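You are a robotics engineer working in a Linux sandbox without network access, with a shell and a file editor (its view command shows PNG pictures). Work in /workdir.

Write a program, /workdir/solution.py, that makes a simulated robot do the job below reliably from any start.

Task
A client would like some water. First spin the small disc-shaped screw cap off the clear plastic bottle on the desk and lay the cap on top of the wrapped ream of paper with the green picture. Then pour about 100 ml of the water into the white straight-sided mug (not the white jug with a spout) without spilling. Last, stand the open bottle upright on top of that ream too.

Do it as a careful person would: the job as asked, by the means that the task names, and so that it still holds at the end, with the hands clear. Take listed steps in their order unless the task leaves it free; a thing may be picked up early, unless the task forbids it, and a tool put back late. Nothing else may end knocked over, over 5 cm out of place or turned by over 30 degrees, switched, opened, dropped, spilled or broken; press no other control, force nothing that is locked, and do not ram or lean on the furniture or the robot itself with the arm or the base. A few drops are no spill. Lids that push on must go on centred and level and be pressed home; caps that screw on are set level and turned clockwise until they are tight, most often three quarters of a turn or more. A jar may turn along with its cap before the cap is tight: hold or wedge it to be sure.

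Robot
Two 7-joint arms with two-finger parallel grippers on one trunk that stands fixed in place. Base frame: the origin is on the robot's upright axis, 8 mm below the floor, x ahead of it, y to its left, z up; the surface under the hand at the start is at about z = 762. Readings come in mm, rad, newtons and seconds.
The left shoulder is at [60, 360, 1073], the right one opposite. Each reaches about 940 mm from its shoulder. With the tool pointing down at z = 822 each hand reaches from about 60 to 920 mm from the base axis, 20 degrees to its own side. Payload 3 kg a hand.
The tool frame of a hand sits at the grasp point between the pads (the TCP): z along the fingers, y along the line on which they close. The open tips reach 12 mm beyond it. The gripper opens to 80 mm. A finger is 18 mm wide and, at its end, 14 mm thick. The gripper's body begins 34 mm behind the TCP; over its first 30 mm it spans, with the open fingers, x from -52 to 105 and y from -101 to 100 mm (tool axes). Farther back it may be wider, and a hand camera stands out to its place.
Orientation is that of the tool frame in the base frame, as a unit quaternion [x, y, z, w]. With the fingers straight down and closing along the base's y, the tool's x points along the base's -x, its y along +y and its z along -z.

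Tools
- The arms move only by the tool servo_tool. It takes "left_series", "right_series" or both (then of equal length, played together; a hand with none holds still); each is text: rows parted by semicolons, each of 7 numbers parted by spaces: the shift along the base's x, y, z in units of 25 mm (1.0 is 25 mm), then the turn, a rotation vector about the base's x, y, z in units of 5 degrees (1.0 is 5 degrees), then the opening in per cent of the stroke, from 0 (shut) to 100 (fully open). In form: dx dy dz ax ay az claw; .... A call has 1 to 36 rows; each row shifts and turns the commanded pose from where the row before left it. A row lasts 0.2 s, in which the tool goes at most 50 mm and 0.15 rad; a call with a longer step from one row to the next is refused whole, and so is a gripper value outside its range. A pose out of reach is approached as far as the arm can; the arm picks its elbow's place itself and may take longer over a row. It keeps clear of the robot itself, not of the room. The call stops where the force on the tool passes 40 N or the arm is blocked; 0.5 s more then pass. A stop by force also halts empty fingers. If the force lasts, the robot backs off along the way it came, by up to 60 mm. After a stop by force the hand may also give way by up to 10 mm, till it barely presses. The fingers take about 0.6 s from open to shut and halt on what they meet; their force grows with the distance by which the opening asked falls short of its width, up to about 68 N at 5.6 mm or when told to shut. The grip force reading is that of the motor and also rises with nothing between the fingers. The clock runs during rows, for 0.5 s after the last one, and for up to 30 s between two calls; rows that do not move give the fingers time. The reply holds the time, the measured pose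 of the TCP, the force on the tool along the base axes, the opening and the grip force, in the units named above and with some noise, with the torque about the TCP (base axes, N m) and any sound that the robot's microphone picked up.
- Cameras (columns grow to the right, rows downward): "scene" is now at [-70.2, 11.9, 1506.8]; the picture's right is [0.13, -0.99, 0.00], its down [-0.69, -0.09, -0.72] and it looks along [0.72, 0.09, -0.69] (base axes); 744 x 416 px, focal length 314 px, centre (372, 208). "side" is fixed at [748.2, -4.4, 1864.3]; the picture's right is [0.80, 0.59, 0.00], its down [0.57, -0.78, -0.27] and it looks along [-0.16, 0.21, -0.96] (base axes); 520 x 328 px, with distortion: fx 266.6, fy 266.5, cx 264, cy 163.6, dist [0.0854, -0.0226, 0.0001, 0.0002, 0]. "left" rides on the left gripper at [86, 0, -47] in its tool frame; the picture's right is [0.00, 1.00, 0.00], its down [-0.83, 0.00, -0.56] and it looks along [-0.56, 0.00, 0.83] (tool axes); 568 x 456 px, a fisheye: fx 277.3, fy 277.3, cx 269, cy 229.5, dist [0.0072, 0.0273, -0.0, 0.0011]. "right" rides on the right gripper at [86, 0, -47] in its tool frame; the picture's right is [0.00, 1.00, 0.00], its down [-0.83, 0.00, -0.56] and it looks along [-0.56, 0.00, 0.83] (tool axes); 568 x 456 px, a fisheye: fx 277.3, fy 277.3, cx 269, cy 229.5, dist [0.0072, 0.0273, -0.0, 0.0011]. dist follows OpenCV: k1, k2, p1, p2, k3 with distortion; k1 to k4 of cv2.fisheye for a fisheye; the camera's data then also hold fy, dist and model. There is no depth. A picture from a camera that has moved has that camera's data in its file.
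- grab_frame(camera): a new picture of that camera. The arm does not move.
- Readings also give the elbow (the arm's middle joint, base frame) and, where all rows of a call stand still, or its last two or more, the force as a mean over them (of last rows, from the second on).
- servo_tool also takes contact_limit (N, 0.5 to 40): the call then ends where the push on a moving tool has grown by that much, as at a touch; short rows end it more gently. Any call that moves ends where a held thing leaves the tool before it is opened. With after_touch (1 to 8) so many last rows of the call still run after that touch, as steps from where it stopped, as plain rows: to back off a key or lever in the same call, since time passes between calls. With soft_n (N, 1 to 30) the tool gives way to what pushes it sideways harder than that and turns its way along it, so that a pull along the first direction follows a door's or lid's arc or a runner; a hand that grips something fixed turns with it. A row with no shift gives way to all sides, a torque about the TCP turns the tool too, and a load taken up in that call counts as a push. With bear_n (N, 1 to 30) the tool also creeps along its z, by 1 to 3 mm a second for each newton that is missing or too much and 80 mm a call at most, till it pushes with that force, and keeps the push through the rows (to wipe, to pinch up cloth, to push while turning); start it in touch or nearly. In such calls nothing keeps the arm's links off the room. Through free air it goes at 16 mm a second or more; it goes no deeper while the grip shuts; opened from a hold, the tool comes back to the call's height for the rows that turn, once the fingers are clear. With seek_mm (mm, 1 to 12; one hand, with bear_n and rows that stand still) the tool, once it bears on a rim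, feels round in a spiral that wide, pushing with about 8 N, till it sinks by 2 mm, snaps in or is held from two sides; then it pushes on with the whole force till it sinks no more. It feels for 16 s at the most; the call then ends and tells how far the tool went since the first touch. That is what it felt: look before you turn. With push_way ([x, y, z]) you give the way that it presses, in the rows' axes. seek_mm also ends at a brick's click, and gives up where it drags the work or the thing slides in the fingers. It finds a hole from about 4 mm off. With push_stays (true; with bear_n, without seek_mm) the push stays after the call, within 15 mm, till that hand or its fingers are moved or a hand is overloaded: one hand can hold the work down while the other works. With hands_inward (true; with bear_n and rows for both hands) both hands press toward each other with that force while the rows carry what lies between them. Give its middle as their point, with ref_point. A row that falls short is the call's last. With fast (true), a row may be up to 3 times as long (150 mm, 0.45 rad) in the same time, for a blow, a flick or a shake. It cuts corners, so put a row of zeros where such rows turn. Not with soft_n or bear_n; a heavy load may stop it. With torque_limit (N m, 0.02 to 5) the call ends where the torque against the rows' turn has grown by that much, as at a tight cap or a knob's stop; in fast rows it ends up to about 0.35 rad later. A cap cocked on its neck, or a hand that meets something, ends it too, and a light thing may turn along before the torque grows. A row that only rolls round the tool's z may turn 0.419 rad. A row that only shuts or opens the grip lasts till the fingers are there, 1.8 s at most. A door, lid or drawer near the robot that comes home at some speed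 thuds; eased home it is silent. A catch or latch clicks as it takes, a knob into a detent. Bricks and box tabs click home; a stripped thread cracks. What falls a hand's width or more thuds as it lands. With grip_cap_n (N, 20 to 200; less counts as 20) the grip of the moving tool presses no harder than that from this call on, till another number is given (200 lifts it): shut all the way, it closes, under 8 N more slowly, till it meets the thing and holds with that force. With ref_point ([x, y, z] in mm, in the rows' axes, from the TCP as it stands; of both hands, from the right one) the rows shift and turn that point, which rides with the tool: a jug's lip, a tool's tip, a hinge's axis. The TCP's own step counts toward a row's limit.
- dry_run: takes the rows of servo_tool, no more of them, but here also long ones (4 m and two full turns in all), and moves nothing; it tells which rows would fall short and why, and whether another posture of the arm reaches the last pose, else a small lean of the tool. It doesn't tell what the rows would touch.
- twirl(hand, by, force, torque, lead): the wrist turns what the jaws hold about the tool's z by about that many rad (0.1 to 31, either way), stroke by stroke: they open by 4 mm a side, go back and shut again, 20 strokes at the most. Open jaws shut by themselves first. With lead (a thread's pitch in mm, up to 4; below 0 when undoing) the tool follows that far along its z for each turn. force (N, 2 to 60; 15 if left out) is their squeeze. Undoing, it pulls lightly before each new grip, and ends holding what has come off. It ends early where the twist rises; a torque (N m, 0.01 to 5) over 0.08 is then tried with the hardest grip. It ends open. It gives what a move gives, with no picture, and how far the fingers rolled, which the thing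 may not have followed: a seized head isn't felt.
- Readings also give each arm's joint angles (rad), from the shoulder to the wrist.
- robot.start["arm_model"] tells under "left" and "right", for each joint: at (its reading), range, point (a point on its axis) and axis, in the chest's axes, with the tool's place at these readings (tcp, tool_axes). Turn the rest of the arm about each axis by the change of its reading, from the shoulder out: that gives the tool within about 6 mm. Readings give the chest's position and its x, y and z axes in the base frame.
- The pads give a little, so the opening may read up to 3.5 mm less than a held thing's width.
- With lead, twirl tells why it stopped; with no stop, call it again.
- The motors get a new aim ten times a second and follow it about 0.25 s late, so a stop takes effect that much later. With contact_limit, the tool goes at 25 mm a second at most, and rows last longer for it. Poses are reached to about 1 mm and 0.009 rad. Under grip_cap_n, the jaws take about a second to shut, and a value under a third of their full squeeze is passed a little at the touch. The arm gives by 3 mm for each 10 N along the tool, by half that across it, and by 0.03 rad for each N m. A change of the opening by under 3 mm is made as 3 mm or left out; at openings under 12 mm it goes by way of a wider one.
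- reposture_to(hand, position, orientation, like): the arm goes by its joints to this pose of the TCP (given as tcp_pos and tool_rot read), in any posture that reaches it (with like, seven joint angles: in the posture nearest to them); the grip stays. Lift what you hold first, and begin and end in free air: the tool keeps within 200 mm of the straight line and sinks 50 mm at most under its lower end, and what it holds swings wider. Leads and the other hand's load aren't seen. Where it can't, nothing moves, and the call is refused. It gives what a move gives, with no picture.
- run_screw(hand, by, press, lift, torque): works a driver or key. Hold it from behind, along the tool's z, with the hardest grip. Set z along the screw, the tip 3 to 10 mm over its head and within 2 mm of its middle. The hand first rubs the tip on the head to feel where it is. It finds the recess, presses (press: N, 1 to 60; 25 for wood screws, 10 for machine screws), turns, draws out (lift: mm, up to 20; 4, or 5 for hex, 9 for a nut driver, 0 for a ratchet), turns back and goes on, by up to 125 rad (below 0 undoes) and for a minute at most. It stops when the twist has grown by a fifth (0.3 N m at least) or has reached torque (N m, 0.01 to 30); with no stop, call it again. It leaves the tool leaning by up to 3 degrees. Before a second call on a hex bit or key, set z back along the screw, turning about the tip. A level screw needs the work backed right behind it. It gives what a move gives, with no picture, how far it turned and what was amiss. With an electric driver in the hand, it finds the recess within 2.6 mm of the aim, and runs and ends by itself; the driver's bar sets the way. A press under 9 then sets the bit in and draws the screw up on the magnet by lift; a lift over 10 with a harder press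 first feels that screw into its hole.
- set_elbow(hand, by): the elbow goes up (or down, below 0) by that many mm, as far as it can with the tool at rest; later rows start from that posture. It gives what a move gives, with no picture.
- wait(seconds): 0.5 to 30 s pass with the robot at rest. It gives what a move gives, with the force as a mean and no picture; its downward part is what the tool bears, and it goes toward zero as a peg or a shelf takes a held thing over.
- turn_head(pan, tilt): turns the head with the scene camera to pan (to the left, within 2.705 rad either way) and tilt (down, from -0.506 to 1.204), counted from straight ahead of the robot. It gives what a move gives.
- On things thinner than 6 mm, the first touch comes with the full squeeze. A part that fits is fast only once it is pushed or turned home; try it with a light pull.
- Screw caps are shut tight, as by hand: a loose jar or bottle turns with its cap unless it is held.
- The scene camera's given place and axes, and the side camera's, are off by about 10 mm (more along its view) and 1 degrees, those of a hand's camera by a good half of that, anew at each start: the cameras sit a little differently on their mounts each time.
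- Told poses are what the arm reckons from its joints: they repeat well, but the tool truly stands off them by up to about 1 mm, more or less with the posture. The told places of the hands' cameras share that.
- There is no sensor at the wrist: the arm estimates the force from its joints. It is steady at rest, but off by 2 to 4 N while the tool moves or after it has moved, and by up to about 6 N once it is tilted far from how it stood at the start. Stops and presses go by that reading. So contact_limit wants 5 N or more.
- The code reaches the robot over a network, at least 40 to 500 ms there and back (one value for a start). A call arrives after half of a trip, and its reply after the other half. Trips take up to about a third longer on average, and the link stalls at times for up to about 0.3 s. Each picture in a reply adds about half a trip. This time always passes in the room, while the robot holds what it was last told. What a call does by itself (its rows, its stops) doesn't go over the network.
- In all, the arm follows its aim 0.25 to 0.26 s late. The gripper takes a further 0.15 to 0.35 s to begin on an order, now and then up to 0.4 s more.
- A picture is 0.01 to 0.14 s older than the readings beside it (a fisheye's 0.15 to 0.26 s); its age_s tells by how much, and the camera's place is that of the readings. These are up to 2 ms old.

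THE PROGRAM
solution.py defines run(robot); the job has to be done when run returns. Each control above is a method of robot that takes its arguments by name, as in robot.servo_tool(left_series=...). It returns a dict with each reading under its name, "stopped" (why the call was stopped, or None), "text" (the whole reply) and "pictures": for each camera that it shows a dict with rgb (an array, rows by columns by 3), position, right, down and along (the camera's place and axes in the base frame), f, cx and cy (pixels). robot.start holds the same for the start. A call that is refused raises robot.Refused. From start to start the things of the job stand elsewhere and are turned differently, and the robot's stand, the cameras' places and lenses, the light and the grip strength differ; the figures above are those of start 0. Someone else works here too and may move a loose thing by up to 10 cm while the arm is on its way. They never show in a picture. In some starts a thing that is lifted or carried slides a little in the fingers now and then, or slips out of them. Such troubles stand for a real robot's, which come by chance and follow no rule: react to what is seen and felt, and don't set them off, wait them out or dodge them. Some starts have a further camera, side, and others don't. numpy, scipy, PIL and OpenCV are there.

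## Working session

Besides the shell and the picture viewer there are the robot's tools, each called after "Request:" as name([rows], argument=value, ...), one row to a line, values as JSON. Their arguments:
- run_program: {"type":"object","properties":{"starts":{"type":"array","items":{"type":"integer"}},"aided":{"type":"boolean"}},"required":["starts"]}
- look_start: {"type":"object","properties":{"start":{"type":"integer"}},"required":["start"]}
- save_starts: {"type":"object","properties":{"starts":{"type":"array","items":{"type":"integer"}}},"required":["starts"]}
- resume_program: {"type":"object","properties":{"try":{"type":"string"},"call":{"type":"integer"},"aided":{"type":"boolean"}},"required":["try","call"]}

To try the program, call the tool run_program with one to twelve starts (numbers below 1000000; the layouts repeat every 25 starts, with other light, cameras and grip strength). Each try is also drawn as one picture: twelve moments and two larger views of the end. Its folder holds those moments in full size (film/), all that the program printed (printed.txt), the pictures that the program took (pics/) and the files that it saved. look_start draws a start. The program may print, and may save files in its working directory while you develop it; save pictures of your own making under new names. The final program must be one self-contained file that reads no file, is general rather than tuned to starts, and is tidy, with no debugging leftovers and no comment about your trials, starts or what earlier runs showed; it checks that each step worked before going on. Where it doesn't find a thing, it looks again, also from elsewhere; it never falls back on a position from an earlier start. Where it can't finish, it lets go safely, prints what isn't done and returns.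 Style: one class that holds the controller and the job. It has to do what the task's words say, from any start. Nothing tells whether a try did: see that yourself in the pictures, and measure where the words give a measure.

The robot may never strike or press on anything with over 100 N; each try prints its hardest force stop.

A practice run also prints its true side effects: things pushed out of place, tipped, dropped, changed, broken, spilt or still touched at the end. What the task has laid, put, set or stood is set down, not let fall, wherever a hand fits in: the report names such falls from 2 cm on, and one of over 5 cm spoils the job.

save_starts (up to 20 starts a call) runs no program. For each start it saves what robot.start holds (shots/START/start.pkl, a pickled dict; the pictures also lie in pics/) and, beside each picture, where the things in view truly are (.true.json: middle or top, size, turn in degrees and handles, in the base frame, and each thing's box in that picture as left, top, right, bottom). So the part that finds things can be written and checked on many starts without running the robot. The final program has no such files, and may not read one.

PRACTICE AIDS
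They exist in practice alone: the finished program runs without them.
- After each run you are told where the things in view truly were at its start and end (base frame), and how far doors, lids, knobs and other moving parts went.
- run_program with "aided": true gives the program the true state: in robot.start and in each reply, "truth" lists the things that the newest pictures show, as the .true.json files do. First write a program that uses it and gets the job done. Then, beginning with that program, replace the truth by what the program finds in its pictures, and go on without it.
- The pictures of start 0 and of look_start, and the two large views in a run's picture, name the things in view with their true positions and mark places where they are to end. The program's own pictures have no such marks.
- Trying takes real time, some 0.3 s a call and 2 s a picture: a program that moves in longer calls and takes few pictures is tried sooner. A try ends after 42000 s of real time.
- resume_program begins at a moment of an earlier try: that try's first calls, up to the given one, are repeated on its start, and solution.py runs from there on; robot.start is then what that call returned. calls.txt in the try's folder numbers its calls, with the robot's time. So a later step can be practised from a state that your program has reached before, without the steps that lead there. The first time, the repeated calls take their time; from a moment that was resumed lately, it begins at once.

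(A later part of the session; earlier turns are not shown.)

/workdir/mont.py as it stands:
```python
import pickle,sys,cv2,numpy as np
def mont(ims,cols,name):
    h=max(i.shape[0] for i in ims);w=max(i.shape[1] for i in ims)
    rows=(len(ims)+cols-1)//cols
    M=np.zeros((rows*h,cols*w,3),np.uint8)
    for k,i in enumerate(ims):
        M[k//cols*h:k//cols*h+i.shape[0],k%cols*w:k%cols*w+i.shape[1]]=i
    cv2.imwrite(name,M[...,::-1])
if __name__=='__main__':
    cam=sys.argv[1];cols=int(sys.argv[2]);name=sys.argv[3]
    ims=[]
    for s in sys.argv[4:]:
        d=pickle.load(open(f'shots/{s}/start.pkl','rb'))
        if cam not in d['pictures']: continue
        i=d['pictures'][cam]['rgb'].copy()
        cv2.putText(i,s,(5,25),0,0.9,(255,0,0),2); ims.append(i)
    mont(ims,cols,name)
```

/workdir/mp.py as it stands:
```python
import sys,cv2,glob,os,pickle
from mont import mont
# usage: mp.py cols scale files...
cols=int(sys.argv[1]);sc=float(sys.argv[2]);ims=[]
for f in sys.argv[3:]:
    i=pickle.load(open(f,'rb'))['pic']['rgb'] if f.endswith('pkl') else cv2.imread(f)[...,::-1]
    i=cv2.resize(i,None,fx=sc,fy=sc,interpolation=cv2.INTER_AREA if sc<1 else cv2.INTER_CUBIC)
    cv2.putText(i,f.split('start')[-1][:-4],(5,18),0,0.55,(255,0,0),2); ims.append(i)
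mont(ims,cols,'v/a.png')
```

Request:
run_program(starts=[0,2,3,6,7,8,15,19,20,21,22,25], aided=true)

```text
start 0: the program ran to its end; ended at 197 s after 68 calls; force stops 3, the hardest at 62 N; side effects: water bottle is still touched; picture: runs/017_start0/film.png
truly, at the start (base frame, mm): water bottle middle [542.0, 417.0, 867.0], turned -157.0 degrees; paper ream middle [757.0, 35.0, 794.0], turned -161.0 degrees; mug middle [723.0, 394.0, 815.0], turned -36.0 degrees; lid middle [542.0, 417.0, 963.0], turned -157.0 degrees; computer monitor power key middle [490.0, 731.0, 918.0], slid to -0.0 (shut 0.0, open 2.0)
truly, at the end (base frame, mm): water bottle middle [596.0, -9.0, 1011.0], turned -174.0 degrees; paper ream middle [757.0, 35.0, 794.0], turned -161.0 degrees; mug middle [723.0, 394.0, 815.0], turned -36.0 degrees; lid middle [653.0, 48.0, 826.0], turned 166.0 degrees; paper napkin middle [651.0, -278.0, 770.0], its own corners [[556.0, -208.0, 762.0], [550.0, -335.0, 765.0], [749.0, -342.0, 768.0], [754.0, -227.0, 770.0]], 97% lying open; paper slip middle [843.0, -173.0, 768.0], its own corners [[815.0, -138.0, 768.0], [822.0, -213.0, 768.0], [871.0, -208.0, 768.0], [865.0, -134.0, 768.0]], 100% lying open
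truly, parts that move: computer monitor power key slides from 0 (shut) to 2 (open) mm: -0 at the start, -0 to -0 on the way, -0 at the end
Trouble in take from helper: the left hand has no proper grip.
Trouble in let go: the left hand did not arrive: stopped in row 6 (left hand): the force on the tool passed its limit at 60 N (the readings are from after the stop); the commanded pose is now the measured one.
Trouble in let go: the left hand did not arrive: stopped in row 5 (left hand): the force on the tool passed its limit at 61 N (the readings are from after the stop); the commanded pose is now the measured one.
Trouble in let go: the left hand did not arrive: stopped in row 5 (left hand): the force on the tool passed its limit at 62 N (the readings are from after the stop); the commanded pose is now the measured one.
Not done: pour 100 ml into the mug; stand the bottle on the ream.

start 2: the program ran to its end; ended at 240 s after 91 calls; force stops 0; side effects: none; picture: runs/017_start2/film.png
truly, at the start (base frame, mm): water bottle middle [708.0, 329.0, 855.0], turned -129.0 degrees; paper ream middle [868.0, 9.0, 782.0], turned -91.0 degrees; mug middle [665.0, 149.0, 803.0], turned -89.0 degrees; lid middle [708.0, 329.0, 951.0], turned -129.0 degrees; computer monitor power key middle [575.0, 651.0, 906.0], slid to -0.0 (shut 0.0, open 2.0)
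truly, at the end (base frame, mm): water bottle middle [842.0, 33.0, 907.0], turned -123.0 degrees; paper ream middle [868.0, 9.0, 782.0], turned -91.0 degrees; mug middle [665.0, 149.0, 803.0], turned -89.0 degrees; lid middle [816.0, 112.0, 814.0], turned -147.0 degrees; paper napkin middle [654.0, -368.0, 758.0], its own corners [[565.0, -290.0, 750.0], [548.0, -416.0, 753.0], [746.0, -440.0, 756.0], [761.0, -326.0, 758.0]], 97% lying open; milk jug middle [1049.0, -25.0, 806.0], turned 91.0 degrees; fee adding machine one key middle [1099.0, 298.0, 779.0], slid to -0.0 (shut 0.0, open 2.0); fee adding machine two key middle [1102.0, 319.0, 779.0], slid to -0.0 (shut 0.0, open 2.0); fee adding machine four key middle [1118.0, 295.0, 779.0], slid to -0.0 (shut 0.0, open 2.0); fee adding machine three key middle [1105.0, 339.0, 779.0], slid to -0.0 (shut 0.0, open 2.0); fee adding machine five key middle [1121.0, 316.0, 779.0], slid to -0.0 (shut 0.0, open 2.0); fee adding machine seven key middle [1138.0, 293.0, 779.0], slid to -0.0 (shut 0.0, open 2.0); fee adding machine middle [1108.0, 336.0, 766.0], turned 83.0 degrees; fee adding machine six key middle [1124.0, 337.0, 779.0], slid to -0.0 (shut 0.0, open 2.0); fee adding machine eight key middle [1140.0, 313.0, 779.0], slid to -0.0 (shut 0.0, open 2.0); fee adding machine clear key middle [1157.0, 290.0, 779.0], slid to -0.0 (shut 0.0, open 2.0)
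truly, parts that move: computer monitor power key slides from 0 (shut) to 2 (open) mm: -0 at the start, -0 to -0 on the way, -0 at the end; fee adding machine one key slides from 0 (shut) to 2 (open) mm: -0 at the start, -0 to -0 on the way, -0 at the end; fee adding machine two key slides from 0 (shut) to 2 (open) mm: -0 at the start, -0 to -0 on the way, -0 at the end; fee adding machine three key slides from 0 (shut) to 2 (open) mm: -0 at the start, -0 to -0 on the way, -0 at the end; fee adding machine reset key slides from 0 (shut) to 2 (open) mm: -0 at the start, -0 to -0 on the way, -0 at the end; fee adding machine four key slides from 0 (shut) to 2 (open) mm: -0 at the start, -0 to -0 on the way, -0 at the end; fee adding machine five key slides from 0 (shut) to 2 (open) mm: -0 at the start, -0 to -0 on the way, -0 at the end; fee adding machine seven key slides from 0 (shut) to 2 (open) mm: -0 at the start, -0 to -0 on the way, -0 at the end
Poured about 112 ml.
The job is done.

start 3: the program ran to its end; ended at 246 s after 91 calls; force stops 0; side effects: none; picture: runs/017_start3/film.png
truly, at the start (base frame, mm): water bottle middle [771.0, 196.0, 855.0], turned -58.0 degrees; paper ream middle [733.0, -105.0, 782.0], turned 179.0 degrees; mug middle [646.0, 229.0, 804.0], turned -68.0 degrees; lid middle [771.0, 196.0, 952.0], turned -58.0 degrees; computer monitor power key middle [459.0, 611.0, 906.0], slid to -0.0 (shut 0.0, open 2.0)
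truly, at the end (base frame, mm): water bottle middle [713.0, -80.0, 907.0], turned -44.0 degrees; paper ream middle [733.0, -105.0, 782.0], turned 179.0 degrees; mug middle [646.0, 229.0, 804.0], turned -68.0 degrees; paper napkin middle [550.0, -407.0, 758.0], its own corners [[460.0, -331.0, 751.0], [445.0, -457.0, 753.0], [643.0, -478.0, 756.0], [657.0, -364.0, 759.0]], 97% lying open; lid middle [641.0, -124.0, 814.0], turned -170.0 degrees; milk jug middle [941.0, -60.0, 806.0], turned 91.0 degrees; paper slip middle [749.0, -316.0, 756.0], its own corners [[723.0, -279.0, 756.0], [725.0, -354.0, 756.0], [775.0, -353.0, 756.0], [773.0, -278.0, 756.0]], 100% lying open; pen middle [743.0, -564.0, 761.0], turned -95.0 degrees; notary seal press lever middle [1131.0, 19.0, 1007.0], turned to -0.0 degrees (shut 0.0, open 52.0)
truly, parts that move: computer monitor power key slides from 0 (shut) to 2 (open) mm: -0 at the start, -0 to -0 on the way, -0 at the end; fee adding machine one key slides from 0 (shut) to 2 (open) mm: -0 at the start, -0 to -0 on the way, -0 at the end; fee adding machine two key slides from 0 (shut) to 2 (open) mm: -0 at the start, -0 to -0 on the way, -0 at the end; fee adding machine three key slides from 0 (shut) to 2 (open) mm: -0 at the start, -0 to -0 on the way, -0 at the end; fee adding machine four key slides from 0 (shut) to 2 (open) mm: -0 at the start, -0 to -0 on the way, -0 at the end; fee adding machine five key slides from 0 (shut) to 2 (open) mm: -0 at the start, -0 to -0 on the way, -0 at the end; fee adding machine six key slides from 0 (shut) to 2 (open) mm: -0 at the start, -0 to -0 on the way, -0 at the end; fee adding machine seven key slides from 0 (shut) to 2 (open) mm: -0 at the start, -0 to -0 on the way, -0 at the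 end
Poured about 112 ml.
The job is done.

start 6: the program ran to its end; ended at 249 s after 91 calls; force stops 0; side effects: none; picture: runs/017_start6/film.png
truly, at the start (base frame, mm): water bottle middle [727.0, 308.0, 864.0], turned 145.0 degrees; paper ream middle [685.0, -30.0, 791.0], turned 36.0 degrees; mug middle [493.0, 246.0, 812.0], turned 96.0 degrees; computer monitor power key middle [406.0, 614.0, 915.0], slid to -0.0 (shut 0.0, open 2.0); lid middle [727.0, 308.0, 960.0], turned 145.0 degrees
truly, at the end (base frame, mm): water bottle middle [684.0, -29.0, 916.0], turned 168.0 degrees; paper ream middle [685.0, -30.0, 791.0], turned 36.0 degrees; mug middle [493.0, 246.0, 812.0], turned 96.0 degrees; paper napkin middle [572.0, -394.0, 767.0], its own corners [[476.0, -325.0, 759.0], [471.0, -452.0, 761.0], [670.0, -459.0, 765.0], [675.0, -344.0, 767.0]], 97% lying open; lid middle [586.0, -49.0, 823.0], turned 7.0 degrees; milk jug middle [936.0, -19.0, 815.0], turned 95.0 degrees; paper slip middle [764.0, -289.0, 765.0], its own corners [[735.0, -254.0, 765.0], [742.0, -329.0, 765.0], [792.0, -324.0, 765.0], [785.0, -249.0, 765.0]], 100% lying open; pen middle [776.0, -536.0, 770.0], turned -91.0 degrees; notary seal press lever middle [1120.0, 74.0, 1016.0], turned to -0.0 degrees (shut 0.0, open 52.0)
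truly, parts that move: computer monitor power key slides from 0 (shut) to 2 (open) mm: -0 at the start, -0 to -0 on the way, -0 at the end; fee adding machine reset key slides from 0 (shut) to 2 (open) mm: -0 at the start, -0 to -0 on the way, -0 at the end; fee adding machine one key slides from 0 (shut) to 2 (open) mm: -0 at the start, -0 to -0 on the way, -0 at the end; fee adding machine two key slides from 0 (shut) to 2 (open) mm: -0 at the start, -0 to -0 on the way, -0 at the end; fee adding machine three key slides from 0 (shut) to 2 (open) mm: -0 at the start, -0 to -0 on the way, -0 at the end; fee adding machine four key slides from 0 (shut) to 2 (open) mm: -0 at the start, -0 to -0 on the way, -0 at the end; fee adding machine five key slides from 0 (shut) to 2 (open) mm: -0 at the start, -0 to -0 on the way, -0 at the end; fee adding machine six key slides from 0 (shut) to 2 (open) mm: -0 at the start, -0 to -0 on the way, -0 at the end
Poured about 98 ml.
The job is done.

start 7: the program ran to its end; ended at 115 s after 41 calls; force stops 0; side effects: none; picture: runs/017_start7/film.png
truly, at the start (base frame, mm): water bottle middle [729.0, 321.0, 856.0], turned -17.0 degrees; paper ream middle [784.0, 26.0, 783.0], turned -37.0 degrees; mug middle [570.0, 380.0, 805.0], turned 79.0 degrees; computer monitor power key middle [529.0, 670.0, 907.0], slid to -0.0 (shut 0.0, open 2.0); lid middle [729.0, 321.0, 953.0], turned -17.0 degrees
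truly, at the end (base frame, mm): water bottle middle [755.0, 376.0, 856.0], turned -14.0 degrees; paper ream middle [784.0, 26.0, 783.0], turned -37.0 degrees; mug middle [570.0, 380.0, 805.0], turned 79.0 degrees; lid middle [755.0, 376.0, 953.0], turned -14.0 degrees; paper napkin middle [721.0, -334.0, 759.0], its own corners [[624.0, -267.0, 752.0], [621.0, -394.0, 754.0], [821.0, -396.0, 758.0], [823.0, -281.0, 760.0]], 97% lying open; keyboard middle [935.0, 606.0, 770.0], turned 31.0 degrees; fee adding machine one key middle [1090.0, 377.0, 780.0], slid to -0.0 (shut 0.0, open 2.0); fee adding machine two key middle [1090.0, 398.0, 780.0], slid to -0.0 (shut 0.0, open 2.0)
truly, parts that move: computer monitor power key slides from 0 (shut) to 2 (open) mm: -0 at the start, -0 to -0 on the way, -0 at the end; fee adding machine one key slides from 0 (shut) to 2 (open) mm: -0 at the start, -0 to -0 on the way, -0 at the end; fee adding machine two key slides from 0 (shut) to 2 (open) mm: -0 at the start, -0 to -0 on the way, -0 at the end; fee adding machine three key slides from 0 (shut) to 2 (open) mm: -0 at the start, -0 to -0 on the way, -0 at the end; fee adding machine four key slides from 0 (shut) to 2 (open) mm: -0 at the start, -0 to -0 on the way, -0 at the end; fee adding machine five key slides from 0 (shut) to 2 (open) mm: -0 at the start, -0 to -0 on the way, -0 at the end; fee adding machine reset key slides from 0 (shut) to 2 (open) mm: -0 at the start, -0 to -0 on the way, -0 at the end; fee adding machine six key slides from 0 (shut) to 2 (open) mm: -0 at the start, -0 to -0 on the way, -0 at the end
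Trouble in pass to helper: the right hand has no proper grip.
Trouble in pass to helper: the right hand has no proper grip.
Trouble in pass to helper: the right hand has no proper grip.
Not done: unscrew the cap; lay the cap on the ream; pour 100 ml into the mug; stand the bottle on the ream.

start 8: the program ran to its end; ended at 254 s after 96 calls; force stops 0; side effects: none; picture: runs/017_start8/film.png
truly, at the start (base frame, mm): water bottle middle [771.0, -187.0, 851.0], turned -168.0 degrees; paper ream middle [695.0, -537.0, 778.0], turned -130.0 degrees; mug middle [625.0, -300.0, 799.0], turned -128.0 degrees; lid middle [771.0, -187.0, 947.0], turned -168.0 degrees; computer monitor power key middle [870.0, 148.0, 902.0], slid to -0.0 (shut 0.0, open 2.0)
truly, at the end (base frame, mm): water bottle middle [695.0, -537.0, 903.0], turned 145.0 degrees; paper ream middle [695.0, -537.0, 778.0], turned -130.0 degrees; mug middle [625.0, -300.0, 799.0], turned -128.0 degrees; lid middle [599.0, -575.0, 810.0], turned -75.0 degrees; milk jug middle [815.0, -676.0, 802.0], turned 52.0 degrees; paper slip middle [504.0, -752.0, 752.0], its own corners [[508.0, -707.0, 752.0], [461.0, -766.0, 752.0], [500.0, -797.0, 752.0], [547.0, -738.0, 752.0]], 100% lying open; ink pad middle [815.0, -834.0, 758.0], turned 46.0 degrees; paper napkin middle [293.0, -696.0, 754.0], its own corners [[272.0, -579.0, 746.0], [180.0, -667.0, 749.0], [319.0, -810.0, 752.0], [402.0, -730.0, 754.0]], 97% lying open; notary seal press lever middle [1012.0, -736.0, 1003.0], turned to -0.0 degrees (shut 0.0, open 52.0)
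truly, parts that move: computer monitor power key slides from 0 (shut) to 2 (open) mm: -0 at the start, -0 to -0 on the way, -0 at the end; fee adding machine one key slides from 0 (shut) to 2 (open) mm: -0 at the start, -0 to -0 on the way, -0 at the end; fee adding machine two key slides from 0 (shut) to 2 (open) mm: -0 at the start, -0 to -0 on the way, -0 at the end; fee adding machine three key slides from 0 (shut) to 2 (open) mm: -0 at the start, -0 to -0 on the way, -0 at the end; fee adding machine reset key slides from 0 (shut) to 2 (open) mm: -0 at the start, -0 to -0 on the way, -0 at the end; fee adding machine four key slides from 0 (shut) to 2 (open) mm: -0 at the start, -0 to -0 on the way, -0 at the end; fee adding machine five key slides from 0 (shut) to 2 (open) mm: -0 at the start, -0 to -0 on the way, -0 at the end; notary seal press ram slides from 0 (shut) to 37 (open) mm: -0 at the start, -0 to -0 on the way, -0 at the end
Poured about 110 ml.
The job is done.

start 15: the program ran to its end; ended at 276 s after 95 calls; force stops 0; side effects: none; picture: runs/017_start15/film.png
truly, at the start (base frame, mm): water bottle middle [632.0, 235.0, 866.0], turned -133.0 degrees; paper ream middle [772.0, -94.0, 793.0], turned -95.0 degrees; mug middle [578.0, 58.0, 815.0], turned -93.0 degrees; lid middle [632.0, 235.0, 963.0], turned -133.0 degrees; computer monitor power key middle [519.0, 565.0, 917.0], slid to -0.0 (shut 0.0, open 2.0)
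truly, at the end (base frame, mm): water bottle middle [747.0, -75.0, 918.0], turned -102.0 degrees; paper ream middle [772.0, -94.0, 793.0], turned -95.0 degrees; mug middle [578.0, 58.0, 815.0], turned -93.0 degrees; lid middle [733.0, 0.0, 825.0], turned 100.0 degrees; paper napkin middle [535.0, -456.0, 769.0], its own corners [[450.0, -374.0, 762.0], [426.0, -498.0, 764.0], [623.0, -534.0, 767.0], [644.0, -422.0, 769.0]], 97% lying open; paper slip middle [740.0, -381.0, 767.0], its own corners [[717.0, -342.0, 767.0], [713.0, -417.0, 767.0], [763.0, -419.0, 767.0], [767.0, -344.0, 767.0]], 100% lying open; milk jug middle [950.0, -139.0, 817.0], turned 87.0 degrees; fee adding machine middle [1032.0, 218.0, 777.0], turned 79.0 degrees; notary seal press lever middle [1146.0, -74.0, 1018.0], turned to -0.0 degrees (shut 0.0, open 52.0); pen middle [716.0, -627.0, 772.0], turned -99.0 degrees; notary seal press middle [1123.0, -73.0, 857.0], turned 87.0 degrees
truly, parts that move: computer monitor power key slides from 0 (shut) to 2 (open) mm: -0 at the start, -0 to -0 on the way, -0 at the end; fee adding machine one key slides from 0 (shut) to 2 (open) mm: -0 at the start, -0 to -0 on the way, -0 at the end; fee adding machine two key slides from 0 (shut) to 2 (open) mm: -0 at the start, -0 to -0 on the way, -0 at the end; fee adding machine three key slides from 0 (shut) to 2 (open) mm: -0 at the start, -0 to -0 on the way, -0 at the end; fee adding machine reset key slides from 0 (shut) to 2 (open) mm: -0 at the start, -0 to -0 on the way, -0 at the end; notary seal press lever turns from 0 (shut) to 52 (open) degrees: -0 at the start, -0 to -0 on the way, -0 at the end; fee adding machine four key slides from 0 (shut) to 2 (open) mm: -0 at the start, -0 to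 -0 on the way, -0 at the end; fee adding machine five key slides from 0 (shut) to 2 (open) mm: -0 at the start, -0 to -0 on the way, -0 at the end
Poured about 103 ml.
The job is done.

start 19: the program ran to its end; ended at 237 s after 91 calls; force stops 0; side effects: none; picture: runs/017_start19/film.png
truly, at the start (base frame, mm): water bottle middle [774.0, 309.0, 851.0], turned 152.0 degrees; paper ream middle [873.0, 47.0, 778.0], turned -86.0 degrees; mug middle [630.0, 216.0, 800.0], turned -169.0 degrees; lid middle [774.0, 309.0, 948.0], turned 152.0 degrees; computer monitor power key middle [524.0, 661.0, 902.0], slid to -0.0 (shut 0.0, open 2.0)
truly, at the end (base frame, mm): water bottle middle [849.0, 66.0, 903.0], turned 179.0 degrees; paper ream middle [873.0, 47.0, 778.0], turned -86.0 degrees; mug middle [630.0, 216.0, 800.0], turned -169.0 degrees; lid middle [813.0, 143.0, 810.0], turned 137.0 degrees; paper napkin middle [694.0, -346.0, 754.0], its own corners [[597.0, -277.0, 747.0], [593.0, -404.0, 749.0], [792.0, -410.0, 753.0], [796.0, -295.0, 755.0]], 97% lying open; milk jug middle [1056.0, 30.0, 802.0], turned 96.0 degrees; fee adding machine four key middle [1097.0, 355.0, 775.0], slid to -0.0 (shut 0.0, open 2.0); fee adding machine middle [1083.0, 395.0, 762.0], turned 88.0 degrees; notary seal press lever middle [1240.0, 124.0, 1003.0], turned to -0.0 degrees (shut 0.0, open 52.0); fee adding machine clear key middle [1136.0, 353.0, 775.0], slid to -0.0 (shut 0.0, open 2.0); fee adding machine reset key middle [1085.0, 433.0, 775.0], slid to -0.0 (shut 0.0, open 2.0); fee adding machine nine key middle [1118.0, 396.0, 775.0], slid to -0.0 (shut 0.0, open 2.0); fee adding machine zero key middle [1136.0, 374.0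, 775.0], slid to -0.0 (shut 0.0, open 2.0); notary seal press middle [1217.0, 121.0, 842.0], turned 96.0 degrees
truly, parts that move: computer monitor power key slides from 0 (shut) to 2 (open) mm: -0 at the start, -0 to -0 on the way, -0 at the end; fee adding machine one key slides from 0 (shut) to 2 (open) mm: -0 at the start, -0 to -0 on the way, -0 at the end; fee adding machine two key slides from 0 (shut) to 2 (open) mm: -0 at the start, -0 to -0 on the way, -0 at the end; fee adding machine three key slides from 0 (shut) to 2 (open) mm: -0 at the start, -0 to -0 on the way, -0 at the end; fee adding machine four key slides from 0 (shut) to 2 (open) mm: -0 at the start, -0 to -0 on the way, -0 at the end; fee adding machine five key slides from 0 (shut) to 2 (open) mm: -0 at the start, -0 to -0 on the way, -0 at the end; fee adding machine reset key slides from 0 (shut) to 2 (open) mm: -0 at the start, -0 to -0 on the way, -0 at the end; fee adding machine six key slides from 0 (shut) to 2 (open) mm: -0 at the start, -0 to -0 on the way, -0 at the end
Poured about 95 ml.
The job is done.

start 20: the program ran to its end; ended at 72 s after 30 calls; force stops 0; side effects: none; picture: runs/017_start20/film.png
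truly, at the start (base frame, mm): water bottle middle [608.0, 326.0, 859.0], turned -132.0 degrees; paper ream middle [754.0, 0.0, 786.0], turned -94.0 degrees; mug middle [557.0, 149.0, 807.0], turned -92.0 degrees; lid middle [608.0, 326.0, 955.0], turned -132.0 degrees; computer monitor power key middle [489.0, 654.0, 910.0], slid to -0.0 (shut 0.0, open 2.0)
truly, at the end (base frame, mm): water bottle middle [608.0, 326.0, 859.0], turned -132.0 degrees; paper ream middle [754.0, 0.0, 786.0], turned -94.0 degrees; mug middle [557.0, 149.0, 807.0], turned -92.0 degrees; paper napkin middle [524.0, -367.0, 762.0], its own corners [[438.0, -285.0, 754.0], [416.0, -411.0, 757.0], [613.0, -443.0, 760.0], [633.0, -330.0, 762.0]], 97% lying open; notary seal press lever middle [1128.0, 27.0, 1011.0], turned to -0.0 degrees (shut 0.0, open 52.0); paper slip middle [728.0, -287.0, 760.0], its own corners [[704.0, -249.0, 760.0], [701.0, -324.0, 760.0], [751.0, -325.0, 760.0], [754.0, -251.0, 760.0]], 100% lying open; notary seal press ram middle [1126.0, 27.0, 836.0], slid to -0.0 (shut 0.0, open 37.0); fee adding machine one key middle [998.0, 279.0, 783.0], slid to -0.0 (shut 0.0, open 2.0); fee adding machine four key middle [1017.0, 275.0, 783.0], slid to -0.0 (shut 0.0, open 2.0); milk jug middle [933.0, -41.0, 810.0], turned 88.0 degrees; fee adding machine seven key middle [1036.0, 272.0, 783.0], slid to -0.0 (shut 0.0, open 2.0); fee adding machine two key middle [1001.0, 299.0, 783.0], slid to -0.0 (shut 0.0, open 2.0); lid middle [608.0, 326.0, 955.0], turned -132.0 degrees; notary seal press middle [1104.0, 28.0, 850.0], turned 88.0 degrees; fee adding machine five key middle [1020.0, 296.0, 783.0], slid to -0.0 (shut 0.0, open 2.0); fee adding machine clear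 key middle [1055.0, 269.0, 783.0], slid to -0.0 (shut 0.0, open 2.0)
truly, parts that move: computer monitor power key slides from 0 (shut) to 2 (open) mm: -0 at the start, -0 to -0 on the way, -0 at the end; fee adding machine one key slides from 0 (shut) to 2 (open) mm: -0 at the start, -0 to -0 on the way, -0 at the end; fee adding machine two key slides from 0 (shut) to 2 (open) mm: -0 at the start, -0 to -0 on the way, -0 at the end; fee adding machine three key slides from 0 (shut) to 2 (open) mm: -0 at the start, -0 to -0 on the way, -0 at the end; fee adding machine five key slides from 0 (shut) to 2 (open) mm: -0 at the start, -0 to -0 on the way, -0 at the end; fee adding machine six key slides from 0 (shut) to 2 (open) mm: -0 at the start, -0 to -0 on the way, -0 at the end; fee adding machine seven key slides from 0 (shut) to 2 (open) mm: -0 at the start, -0 to -0 on the way, -0 at the end; fee adding machine reset key slides from 0 (shut) to 2 (open) mm: -0 at the start, -0 to -0 on the way, -0 at the end
Trouble in fetch bottle: the bottle is not between the fingers.
Trouble in fetch bottle: the left hand did not arrive: out of reach.
Trouble in fetch bottle: the left hand did not arrive: out of reach.
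Not done: unscrew the cap; lay the cap on the ream; pour 100 ml into the mug; stand the bottle on the ream.

start 21: the program ran to its end; ended at 253 s after 91 calls; force stops 0; side effects: none; picture: runs/017_start21/film.png
truly, at the start (base frame, mm): water bottle middle [658.0, 237.0, 850.0], turned -131.0 degrees; paper ream middle [808.0, -88.0, 777.0], turned -93.0 degrees; mug middle [609.0, 58.0, 798.0], turned -91.0 degrees; lid middle [658.0, 237.0, 946.0], turned -131.0 degrees; computer monitor power key middle [535.0, 563.0, 901.0], slid to -0.0 (shut 0.0, open 2.0)
truly, at the end (base frame, mm): water bottle middle [783.0, -64.0, 902.0], turned -100.0 degrees; paper ream middle [808.0, -88.0, 777.0], turned -93.0 degrees; mug middle [609.0, 58.0, 798.0], turned -91.0 degrees; lid middle [756.0, 17.0, 809.0], turned 176.0 degrees; paper napkin middle [581.0, -457.0, 753.0], its own corners [[494.0, -377.0, 745.0], [474.0, -503.0, 748.0], [671.0, -533.0, 751.0], [690.0, -419.0, 753.0]], 97% lying open; milk jug middle [987.0, -128.0, 801.0], turned 89.0 degrees; paper slip middle [784.0, -376.0, 751.0], its own corners [[760.0, -338.0, 751.0], [758.0, -412.0, 751.0], [808.0, -414.0, 751.0], [810.0, -339.0, 751.0]], 100% lying open; fee adding machine middle [1058.0, 231.0, 761.0], turned 81.0 degrees; notary seal press lever middle [1180.0, -57.0, 1002.0], turned to -0.0 degrees (shut 0.0, open 52.0); notary seal press middle [1157.0, -56.0, 841.0], turned 89.0 degrees
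truly, parts that move: computer monitor power key slides from 0 (shut) to 2 (open) mm: -0 at the start, -0 to -0 on the way, -0 at the end; fee adding machine one key slides from 0 (shut) to 2 (open) mm: -0 at the start, -0 to -0 on the way, -0 at the end; fee adding machine two key slides from 0 (shut) to 2 (open) mm: -0 at the start, -0 to -0 on the way, -0 at the end; fee adding machine three key slides from 0 (shut) to 2 (open) mm: -0 at the start, -0 to -0 on the way, -0 at the end; fee adding machine reset key slides from 0 (shut) to 2 (open) mm: -0 at the start, -0 to -0 on the way, -0 at the end; fee adding machine four key slides from 0 (shut) to 2 (open) mm: -0 at the start, -0 to -0 on the way, -0 at the end; fee adding machine five key slides from 0 (shut) to 2 (open) mm: -0 at the start, -0 to -0 on the way, -0 at the end; fee adding machine seven key slides from 0 (shut) to 2 (open) mm: -0 at the start, -0 to -0 on the way, -0 at the end
Poured about 93 ml.
The job is done.

start 22: the program ran to its end; ended at 257 s after 91 calls; force stops 0; side effects: none; picture: runs/017_start22/film.png
truly, at the start (base frame, mm): water bottle middle [604.0, 282.0, 852.0], turned -129.0 degrees; paper ream middle [767.0, -37.0, 779.0], turned -91.0 degrees; mug middle [562.0, 102.0, 800.0], turned -89.0 degrees; lid middle [604.0, 282.0, 948.0], turned -129.0 degrees; computer monitor power key middle [468.0, 604.0, 903.0], slid to -0.0 (shut 0.0, open 2.0); computer monitor middle [732.0, 709.0, 1034.0], turned 25.0 degrees; home buying leaflet middle [581.0, 647.0, 753.0], its own corners [[535.0, 767.0, 753.0], [483.0, 564.0, 753.0], [626.0, 527.0, 753.0], [678.0, 730.0, 753.0]], 100% lying open
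truly, at the end (base frame, mm): water bottle middle [742.0, -35.0, 904.0], turned -116.0 degrees; paper ream middle [767.0, -37.0, 779.0], turned -91.0 degrees; mug middle [562.0, 102.0, 800.0], turned -89.0 degrees; lid middle [720.0, 56.0, 811.0], turned -180.0 degrees; paper napkin middle [555.0, -415.0, 755.0], its own corners [[465.0, -338.0, 747.0], [450.0, -464.0, 750.0], [648.0, -486.0, 753.0], [662.0, -372.0, 755.0]], 97% lying open; milk jug middle [947.0, -69.0, 803.0], turned 91.0 degrees; paper slip middle [754.0, -325.0, 753.0], its own corners [[729.0, -288.0, 753.0], [730.0, -363.0, 753.0], [780.0, -362.0, 753.0], [779.0, -287.0, 753.0]], 100% lying open; notary seal press lever middle [1138.0, 10.0, 1004.0], turned to -0.0 degrees (shut 0.0, open 52.0); fee adding machine middle [1004.0, 292.0, 763.0], turned 83.0 degrees; pen middle [748.0, -572.0, 758.0], turned -95.0 degrees; notary seal press middle [1115.0, 9.0, 843.0], turned 91.0 degrees; notary seal press ram middle [1137.0, 10.0, 829.0], slid to -0.0 (shut 0.0, open 37.0)
truly, parts that move: computer monitor power key slides from 0 (shut) to 2 (open) mm: -0 at the start, -0 to -0 on the way, -0 at the end; fee adding machine two key slides from 0 (shut) to 2 (open) mm: -0 at the start, -0 to -0 on the way, -0 at the end; fee adding machine one key slides from 0 (shut) to 2 (open) mm: -0 at the start, -0 to -0 on the way, -0 at the end; fee adding machine three key slides from 0 (shut) to 2 (open) mm: -0 at the start, -0 to -0 on the way, -0 at the end; fee adding machine reset key slides from 0 (shut) to 2 (open) mm: -0 at the start, -0 to -0 on the way, -0 at the end; fee adding machine five key slides from 0 (shut) to 2 (open) mm: -0 at the start, -0 to -0 on the way, -0 at the end; notary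 seal press lever turns from 0 (shut) to 52 (open) degrees: -0 at the start, -0 to -0 on the way, -0 at the end; fee adding machine four key slides from 0 (shut) to 2 (open) mm: -0 at the start, -0 to -0 on the way, -0 at the end
Poured about 107 ml.
The job is done.

start 25: the program ran to its end; ended at 298 s after 101 calls; force stops 0; side effects: none; picture: runs/017_start25/film.png
truly, at the start (base frame, mm): water bottle middle [542.0, 417.0, 850.0], turned -157.0 degrees; paper ream middle [757.0, 35.0, 777.0], turned -161.0 degrees; mug middle [723.0, 395.0, 799.0], turned -36.0 degrees; lid middle [542.0, 417.0, 947.0], turned -157.0 degrees; computer monitor power key middle [490.0, 732.0, 901.0], slid to -0.0 (shut 0.0, open 2.0)
truly, at the end (base frame, mm): water bottle middle [758.0, 36.0, 902.0], turned -155.0 degrees; paper ream middle [757.0, 35.0, 777.0], turned -161.0 degrees; mug middle [723.0, 395.0, 799.0], turned -36.0 degrees; lid middle [652.0, 48.0, 809.0], turned 100.0 degrees; paper napkin middle [651.0, -277.0, 753.0], its own corners [[556.0, -207.0, 746.0], [550.0, -334.0, 748.0], [749.0, -342.0, 752.0], [754.0, -227.0, 754.0]], 97% lying open; milk jug middle [1017.0, 97.0, 801.0], turned 95.0 degrees; paper slip middle [843.0, -173.0, 752.0], its own corners [[815.0, -138.0, 752.0], [822.0, -213.0, 752.0], [872.0, -208.0, 752.0], [865.0, -133.0, 752.0]], 100% lying open
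truly, parts that move: computer monitor power key slides from 0 (shut) to 2 (open) mm: -0 at the start, -0 to -0 on the way, -0 at the end; fee adding machine two key slides from 0 (shut) to 2 (open) mm: -0 at the start, -0 to -0 on the way, -0 at the end; fee adding machine three key slides from 0 (shut) to 2 (open) mm: -0 at the start, -0 to -0 on the way, -0 at the end; fee adding machine one key slides from 0 (shut) to 2 (open) mm: -0 at the start, -0 to -0 on the way, -0 at the end; fee adding machine reset key slides from 0 (shut) to 2 (open) mm: -0 at the start, -0 to -0 on the way, -0 at the end; fee adding machine five key slides from 0 (shut) to 2 (open) mm: -0 at the start, -0 to -0 on the way, -0 at the end; fee adding machine six key slides from 0 (shut) to 2 (open) mm: -0 at the start, -0 to -0 on the way, -0 at the end
Trouble in pour: the mug is not under the bottle.
Poured about 106 ml.
The job is done.
```

```bash
cd /workdir; cat > lg.sh <<'E'
#!/bin/bash
# lg.sh dir from to
awk -v a=$2 -v b=$3 '/^[0-9]/{n=$1} n>=a&&n<=b' runs/$1/log.txt | sed -e 's/ q \[[^]]*\]//' -e 's/ rt=[0-9]*//' -e 's/  */ /g' | cut -c1-190
E
chmod +x lg.sh; echo == 0; ./lg.sh 017_start0 47 68; echo == 7; ./lg.sh 017_start7 12 41; echo == 20; ./lg.sh 017_start20 12 30
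```

```text
== 0
47 lay_cap t=154.4 l [653.1 48.2 890.6] F [0.6, 0.0, 0.2] w 79.6 0.0 
48 lay_cap t=154.4 pic 14 bottle=[451.0, -326.0, 997.0]/0 lid=[653.0, 48.0, 826.0]/0
 find_ream [752. 34. 821.] 21.0 [757.0, 35.0, 794.0] -161.0
 fit lay_cap 0.55 [652.5 48.79 821. ] d [-0.31 0.76 0. ]
49 take_from_helper t=157.0 r [ 449.6 -329. 958.5] F [-3.7, -0.8, -2.0] w 55.9 25.6 
50 take_from_helper t=159.7 l [ 653. 48.1 1039.1] F [-0.2, 1.0, -0.5] w 79.6 0.0 
51 take_from_helper t=164.9 l [ 559.8 200. 1080.7] F [0.0, 0.2, -1.4] w 79.6 0.1 
52 take_from_helper t=166.0 l [ 559.8 200. 1080.6] F [0.0, 0.2, -1.5] w 79.6 0.1 
53 take_from_helper t=170.4 l [ 539.4 120.7 1024.1] F [-2.4, 3.8, 1.0] w 79.6 0.0 
54 take_from_helper t=174.9 r [539.2 -2.2 958.4] F [-3.6, -1.6, -1.2] w 55.9 25.2 
55 take_from_helper t=174.9 pic 15 bottle=[540.0, 1.0, 997.0]/0 lid=[653.0, 48.0, 826.0]/0
56 take_from_helper t=176.8 l [ 539.6 61.7 1049.3] F [-0.4, 3.1, -0.8] w 79.6 0.0 
57 take_from_helper t=176.8 pic 16 bottle=[540.0, 1.0, 997.0]/0 lid=[653.0, 48.0, 826.0]/0
 fit take_from_helper 0.56 [539.47 0.88 896.82] d [-0.21 0.55 -3.54]
58 take_from_helper t=181.4 l [ 539.2 4.2 1014.6] F [0.6, 2.9, 1.0] w 79.6 0.1 
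59 take_from_helper t=183.0 r [539.2 -2.4 958.4] F [-3.9, -2.0, -1.1] w 55.9 25.2 
60 take_from_helper t=187.3 l [ 539.3 4.1 1014.8] F [-0.3, 3.0, 0.1] w 57.4 22.8 
61 take_from_helper t=189.3 r [539.2 -2.2 958.5] F [-3.7, -1.9, -1.5] w 80.1 0.2 
62 take_from_helper t=191.4 l [ 539.4 3.9 1014.6] F [0.1, 2.2, -2.5] w 67.1 44.2 
PRINT Trouble in take from helper: the left hand has no proper grip.
63 let_go t=191.4 dry every row is in reach
64 let_go t=193.2 l [ 563.1 -0.2 1019.7] F [0.0, 1.0, -2.4] w 67.3 41.9 STOP stopped in row 6 (left hand): the force on the tool passed its limit at 60 N (the readings are from after the 
PRINT Trouble in let go: the left hand did not arrive: stopped in row 6 (left hand): the force on the tool passed its limit at 60 N (the readings are from after the stop); the commanded pose
65 let_go t=193.2 dry every row is in reach
66 let_go t=195.0 l [ 580.8 -5.4 1024.9] F [-3.1, 1.0, -2.9] w 67.8 43.0 STOP stopped in row 5 (left hand): the force on the tool passed its limit at 61 N (the readings are from after the 
PRINT Trouble in let go: the left hand did not arrive: stopped in row 5 (left hand): the force on the tool passed its limit at 61 N (the readings are from after the stop); the commanded pose
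67 let_go t=195.0 dry every row is in reach
68 let_go t=196.6 l [ 595.6 -10. 1029.5] F [-3.0, 1.0, -0.9] w 68.0 45.0 STOP stopped in row 5 (left hand): the force on the tool passed its limit at 62 N (the readings are from after the 
PRINT Trouble in let go: the left hand did not arrive: stopped in row 5 (left hand): the force on the tool passed its limit at 62 N (the readings are from after the stop); the commanded pose
PRINT Not done: pour 100 ml into the mug; stand the bottle on the ream.
== 7
12 survey t=22.5 pic 5 bottle=[729.0, 321.0, 856.0]/0 lid=[729.0, 321.0, 953.0]/0
 calibrate [ 1.42 -2.44 3.69] [-0.2 0.24 0.01] 760.0 [757.0, 852.0]
 find_ream [780. 30. 812.] 144.0 [784.0, 26.0, 783.0] -37.0
 fit find_bottle 0.60 [728.93 319.96 760. ] d [-1.07 -0.04 0. ]
 fit find_mug 0.74 [567.38 361.2 759.32] d [ 0.38 -1.8 -0.68]
13 fetch_bottle t=43.2 r [ 540.1 -199.4 950.2] F [-3.0, 0.6, 1.2] w 80.0 0.1 
14 fetch_bottle t=46.6 l [ 688.7 322.8 1057.7] F [0.4, -0.8, -0.9] w 80.0 0.0 
15 fetch_bottle t=46.6 pic 6 bottle=[729.0, 321.0, 856.0]/0 lid=[729.0, 321.0, 953.0]/0
 fit find_bottle 0.65 [729.62 320.58 760. ] d [0.69 0.61 0. ]
16 fetch_bottle t=49.1 l [729.8 320.3 997.8] F [0.5, -0.8, -1.9] w 80.0 0.0 
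17 fetch_bottle t=49.1 pic 7 bottle=[729.0, 321.0, 856.0]/0 lid=[729.0, 321.0, 953.0]/0
 fit find_bottle 0.55 [729.37 319.86 760. ] d [-0.26 -0.72 0. ]
18 fetch_bottle t=52.0 l [729.5 320. 957.5] F [2.0, -0.8, 0.3] w 80.0 0.1 
19 fetch_bottle t=52.0 pic 8 bottle=[729.0, 321.0, 856.0]/0 lid=[729.0, 321.0, 953.0]/0
 fit fetch_bottle 0.63 [730.13 320.72 759.76] d [ 0.76 0.86 -0.24]
20 fetch_bottle t=56.1 l [729.5 320.1 957.6] F [1.9, -0.8, 0.3] w 30.8 34.6 
21 fetch_bottle t=62.3 l [ 540.5 0.5 1088. ] F [0.4, 1.0, -2.8] w 30.8 34.4 
22 pass_to_helper t=62.3 pic 9 bottle=[540.0, 1.0, 987.0]/0 lid=[540.0, 1.0, 1083.0]/0
 fit pass_to_helper 0.52 [525.28 0.47 889.36] d [-14.72 0.47 -0.64]
23 pass_to_helper t=63.8 r [ 540. -199.6 950.2] F [-2.5, -0.1, 1.8] w 80.0 0.0 
24 pass_to_helper t=65.8 r [517.8 -67.6 950. ] F [-1.5, -0.6, 2.4] w 80.0 0.0 
25 pass_to_helper t=68.6 r [519.5 -7.1 947.6] F [-1.8, -8.1, -2.0] w 80.0 0.1 
26 pass_to_helper t=73.8 r [518.7 -6.4 948.1] F [-2.8, -5.9, -1.0] w 0.0 34.4 
PRINT Trouble in pass to helper: the right hand has no proper grip.
27 pass_to_helper t=73.8 pic 10 bottle=[519.0, 29.0, 992.0]/21 lid=[541.0, 4.0, 1083.0]/20
 fit pass_to_helper 0.25 [551.03 3.76 892.33] d [11.03 3.76 2.33]
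28 pass_to_helper t=76.8 r [519.1 -8.6 947.1] F [-3.0, 0.6, 2.2] w 79.8 0.1 
29 pass_to_helper t=78.4 r [556.5 -68. 949.7] F [-2.9, 1.1, 1.9] w 79.8 0.1 
30 pass_to_helper t=81.2 r [557.2 -6.5 949.6] F [-1.0, -7.6, 1.0] w 79.8 0.0 
31 pass_to_helper t=86.0 r [556.3 -4.7 948.4] F [-3.4, -5.9, -0.8] w 0.0 0.7 
PRINT Trouble in pass to helper: the right hand has no proper grip.
32 pass_to_helper t=86.0 pic 11 bottle=[551.0, 30.0, 991.0]/18 lid=[541.0, 2.0, 1083.0]/17
 fit pass_to_helper 0.29 [554.32 3.2 878.93] d [ 14.32 3.2 -11.07]
33 pass_to_helper t=88.5 r [557.1 -5.3 947.8] F [-0.9, -3.4, 1.3] w 79.6 0.1 
34 pass_to_helper t=90.1 r [561.5 -67.9 950.4] F [-3.0, 0.9, 1.6] w 79.6 0.0 
35 pass_to_helper t=92.9 r [562.4 -5. 949.5] F [-2.8, -5.4, 1.1] w 79.6 0.2 
36 pass_to_helper t=97.9 r [561.8 -4.8 949.2] F [-3.6, -2.1, 0.0] w 0.0 17.0 
PRINT Trouble in pass to helper: the right hand has no proper grip.
37 let_go t=103.5 l [ 729.3 320.2 1077.6] F [-0.8, -1.3, -4.9] w 32.0 36.0 
38 let_go t=106.3 l [730. 320.6 966.3] F [0.4, 0.0, -2.1] w 32.0 36.4 
39 let_go t=110.2 l [729.7 319.8 956.9] F [0.0, 0.6, -2.7] w 32.0 36.1 STOP stopped in row 16 (left hand): the force on the tool changed by as much as was asked; the commanded pose now l
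40 let_go t=112.0 l [729.7 319.9 957. ] F [0.5, 0.7, -2.6] w 80.0 0.0 
41 let_go t=114.6 l [ 729.4 320.1 1036.5] F [0.2, 0.9, -3.3] w 80.0 0.0 
PRINT Not done: unscrew the cap; lay the cap on the ream; pour 100 ml into the mug; stand the bottle on the ream.
== 20
12 survey t=22.7 pic 5 bottle=[608.0, 326.0, 859.0]/0 lid=[608.0, 326.0, 955.0]/0
 calibrate [-6.38 0.03 2.83] [-0.63 0.18 -0.07] 760.0 [760.0, 855.0]
 find_ream [752. 2. 812.] 87.0 [754.0, 0.0, 786.0] -94.0
 fit find_bottle 0.62 [607.9 326.57 760. ] d [-2.1 1.57 0. ]
 fit find_mug 0.73 [557.68 167.64 760.66] d [-0.32 -0.36 0.66]
13 fetch_bottle t=42.7 r [ 540.2 -200.2 950.1] F [-0.1, -1.0, 0.9] w 79.9 0.0 
14 fetch_bottle t=46.1 l [ 568.1 328.9 1058.5] F [1.2, -0.8, -2.5] w 79.9 0.1 
15 fetch_bottle t=46.1 pic 6 bottle=[608.0, 326.0, 859.0]/0 lid=[608.0, 326.0, 955.0]/0
 fit find_bottle 0.63 [607.77 326.56 760. ] d [-0.13 -0.01 0. ]
16 fetch_bottle t=48.5 l [608.1 326.6 998.3] F [-0.2, 0.9, -0.6] w 79.9 0.1 
17 fetch_bottle t=48.5 pic 7 bottle=[608.0, 326.0, 859.0]/0 lid=[608.0, 326.0, 955.0]/0
 fit find_bottle 0.39 [843.16 265.36 760. ] d [-19.61 -11.2 0. ]
18 fetch_bottle t=56.0 l [843.5 265.2 958.1] F [0.8, 1.1, 0.7] w 79.9 0.0 
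19 fetch_bottle t=56.0 pic 8 bottle=[608.0, 326.0, 859.0]/0 lid=[608.0, 326.0, 955.0]/0
 fit fetch_bottle 0.15 [848.26 268.79 759.35] d [ 5.1 3.43 -0.65]
20 fetch_bottle t=57.9 l [ 843.6 265.4 1007.7] F [0.3, -0.4, -2.4] w 79.9 0.1 
PRINT Trouble in fetch bottle: the bottle is not between the fingers.
21 fetch_bottle t=59.5 l [ 803.7 269.8 1058.6] F [0.0, 0.4, -0.4] w 79.9 0.0 
22 fetch_bottle t=59.5 pic 9 bottle=[608.0, 326.0, 859.0]/0 lid=[608.0, 326.0, 955.0]/0
 fit find_bottle 0.26 [971.73 265.2 760. ] d [-1.43 4.84 0. ]
23 fetch_bottle t=62.4 l [ 958.1 264.8 1002.6] F [0.8, 0.3, -0.9] w 79.9 0.0 
PRINT Trouble in fetch bottle: the left hand did not arrive: out of reach.
24 fetch_bottle t=64.2 l [ 931.7 270.2 1058.1] F [1.4, 0.7, -0.9] w 79.9 0.1 
25 fetch_bottle t=64.2 pic 10 bottle=[608.0, 326.0, 859.0]/0 lid=[608.0, 326.0, 955.0]/0
 fit find_bottle 0.25 [996.35 238.26 760. ] d [-10.38 -1.94 0. ]
26 fetch_bottle t=66.7 l [ 912.2 200. 1118.2] F [0.6, 0.5, -0.3] w 79.9 0.0 
27 fetch_bottle t=66.7 pic 11 bottle=[608.0, 326.0, 859.0]/0 lid=[608.0, 326.0, 955.0]/0
 fit find_bottle 0.17 [1018.34 230.51 760. ] d [-3.39 0.32 0. ]
28 fetch_bottle t=69.5 l [ 842. 250.3 1147.9] F [2.1, 0.1, -0.5] w 79.9 0.0 
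29 fetch_bottle t=69.5 pic 12 bottle=[608.0, 326.0, 859.0]/0 lid=[608.0, 326.0, 955.0]/0
 fit find_bottle 0.14 [1019.13 229.14 760. ] d [ -2.6 -11.06 0. ]
30 fetch_bottle t=72.3 l [ 916.7 148.6 1147. ] F [1.9, -0.5, 1.2] w 79.9 0.1 
PRINT Trouble in fetch bottle: the left hand did not arrive: out of reach.
PRINT Not done: unscrew the cap; lay the cap on the ream; pour 100 ml into the mug; stand the bottle on the ream.
```

```bash
cd /workdir && ./lg.sh 017_start25 64 90; for d in runs/017_*; do echo $d $(grep -E "measure_mug|pour_dash" $d/log.txt | awk '{if($1=="pour_dash") printf "[%.1f] ",$3; else printf "%s ",$2}'); done; python3 mp.py 3 0.9 runs/017_start7/f009* runs/017_start20/f007* runs/017_start7/f010* runs/017_start25/f017* runs/017_start25/f018* runs/017_start7/f008*
```

```text
64 withdraw_helper t=211.8 r [ 449.4 -329.8 940.1] F [-1.9, -5.2, 0.6] w 80.0 0.0 
65 pour t=211.8 dry every row is in reach
66 pour t=218.8 l [605. 522.4 963.9] F [-0.3, -3.0, -0.1] w 55.9 36.6 
67 pour t=218.8 pic 17 bottle=[599.0, 533.0, 950.0]/49 lid=[652.0, 48.0, 809.0]/0
 fit find_mug 0.51 [530.51 395.1 753.99] d [-0.82 2.05 3.24]
68 pour t=224.2 l [455.8 456.9 890.2] F [0.3, -0.3, 0.8] w 55.9 36.7 
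69 pour t=224.2 pic 18 bottle=[448.0, 471.0, 880.0]/65 lid=[652.0, 48.0, 809.0]/0
 fit measure_hold 0.53 [66.05 0.67 2.47 0.01] d [-0.95 0.67 -0.53 0.01]
 fit inspect_mug 0.10 [543.28 397.92 760.2 ] d [12.78 2.82 6.22]
PRINT Trouble in pour: the mug is not under the bottle.
70 pour t=228.1 l [455.3 457.2 980.5] F [-0.5, -0.4, -0.4] w 55.9 36.5 
71 pour t=228.1 dry every row is in reach
72 pour t=230.8 l [426.4 510.6 970.3] F [1.7, -2.2, -1.1] w 55.9 36.6 
73 pour t=230.8 pic 19 bottle=[420.0, 522.0, 957.0]/50 lid=[652.0, 48.0, 809.0]/0
 fit find_mug 0.69 [709.7 406.22 747.91] d [ 4.2 -1.88 -2.84]
74 pour t=237.1 l [635.7 467.4 884.8] F [0.1, -0.8, -0.4] w 55.9 36.5 
75 pour t=237.1 pic 20 bottle=[628.0, 481.0, 875.0]/66 lid=[652.0, 48.0, 809.0]/0
 fit measure_hold 0.59 [65.78 0.59 2.68 0.01] d [-0.27 0.59 0.21 -0. ]
 fit inspect_mug 0.65 [706.68 405.99 750.5 ] d [-3.02 -0.23 2.59]
 measure_mug_content 115.0
76 pour t=240.9 l [662.4 485.3 861.1] F [-1.1, -0.5, 0.8] w 55.9 36.4 
77 pour t=244.4 l [662.7 485.2 859.6] F [-0.4, 0.7, 2.1] w 55.9 36.6 
 pour_dash -60.73381664801784 95
78 pour t=246.5 l [632.9 466.1 887.6] F [0.0, -1.0, -2.2] w 55.9 36.8 
79 pour t=246.5 pic 21 bottle=[625.0, 480.0, 878.0]/66 lid=[652.0, 48.0, 809.0]/0
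 fit measure_hold 0.54 [66.04 0.59 2.22 0.02] d [ 0.26 0.59 -0.47 0. ]
 fit inspect_mug 0.63 [706.57 405.64 750.52] d [-0.11 -0.35 0.02]
 measure_mug_content 186.5
80 pour t=250.5 l [663. 485.6 860.7] F [-0.9, -1.3, 1.0] w 55.9 36.0 
81 pour t=254.0 l [662.7 485.9 858.9] F [1.1, -1.0, 1.5] w 55.9 35.9 
 pour_dash -60.73381664801784 92.94273205925911
82 pour t=256.1 l [632.9 466.6 887.9] F [0.2, -1.0, -1.5] w 55.9 36.3 
83 pour t=256.1 pic 22 bottle=[625.0, 481.0, 878.0]/66 lid=[652.0, 48.0, 809.0]/0
 fit measure_hold 0.55 [66.04 0.21 2.7 0.02] d [ 0. 0.21 0.48 -0. ]
 fit inspect_mug 0.63 [707.41 405.46 750.3 ] d [ 0.84 -0.19 -0.22]
 measure_mug_content 206.2
84 pour t=260.1 l [663.2 484.8 861.3] F [-1.4, -0.6, 0.8] w 55.9 36.3 
85 pour t=263.5 l [663.2 484.7 859.5] F [-0.5, -1.2, -0.3] w 55.9 36.2 
 pour_dash -60.73381664801784 92.53426725804592
86 pour t=265.6 l [634.1 466.4 887.8] F [-1.2, 0.1, 0.3] w 55.9 36.7 
87 pour t=265.6 pic 23 bottle=[626.0, 480.0, 878.0]/66 lid=[652.0, 48.0, 809.0]/0
 fit measure_hold 0.54 [65.97 1.02 2.98 0.02] d [-0.07 1.02 0.28 0. ]
 fit inspect_mug 0.65 [706.76 405.54 750.1 ] d [-0.65 0.08 -0.2 ]
 measure_mug_content 220.5
PRINT Poured about 106 ml.
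88 stand_bottle t=269.9 l [ 634. 466.3 1010.8] F [0.6, -2.0, -1.5] w 55.9 36.3 
89 stand_bottle t=269.9 dry every row is in reach
90 stand_bottle t=274.8 l [ 589.1 158.1 1052.8] F [-1.1, -0.2, -2.7] w 55.9 36.4 
runs/017_start0
runs/017_start15 115.4 [95.0] 189.1 [92.4] 205.8 [92.4] 218.3
runs/017_start19 112.7 [95.0] 178.2 [94.5] 207.7
runs/017_start2 113.5 [95.0] 152.4 [101.1] 225.8
runs/017_start20
runs/017_start21 115.0 [95.0] 184.6 [93.4] 208.1
runs/017_start22 114.2 [95.0] 171.4 [96.5] 221.7
runs/017_start25 115.0 [95.0] 186.5 [92.9] 206.2 [92.5] 220.5
runs/017_start3 112.3 [95.0] 156.6 [99.8] 223.9
runs/017_start6 113.9 [95.0] 173.3 [96.0] 211.5
runs/017_start7
runs/017_start8 113.9 [95.0] 174.0 [95.8] 203.1 [94.8] 224.3
```

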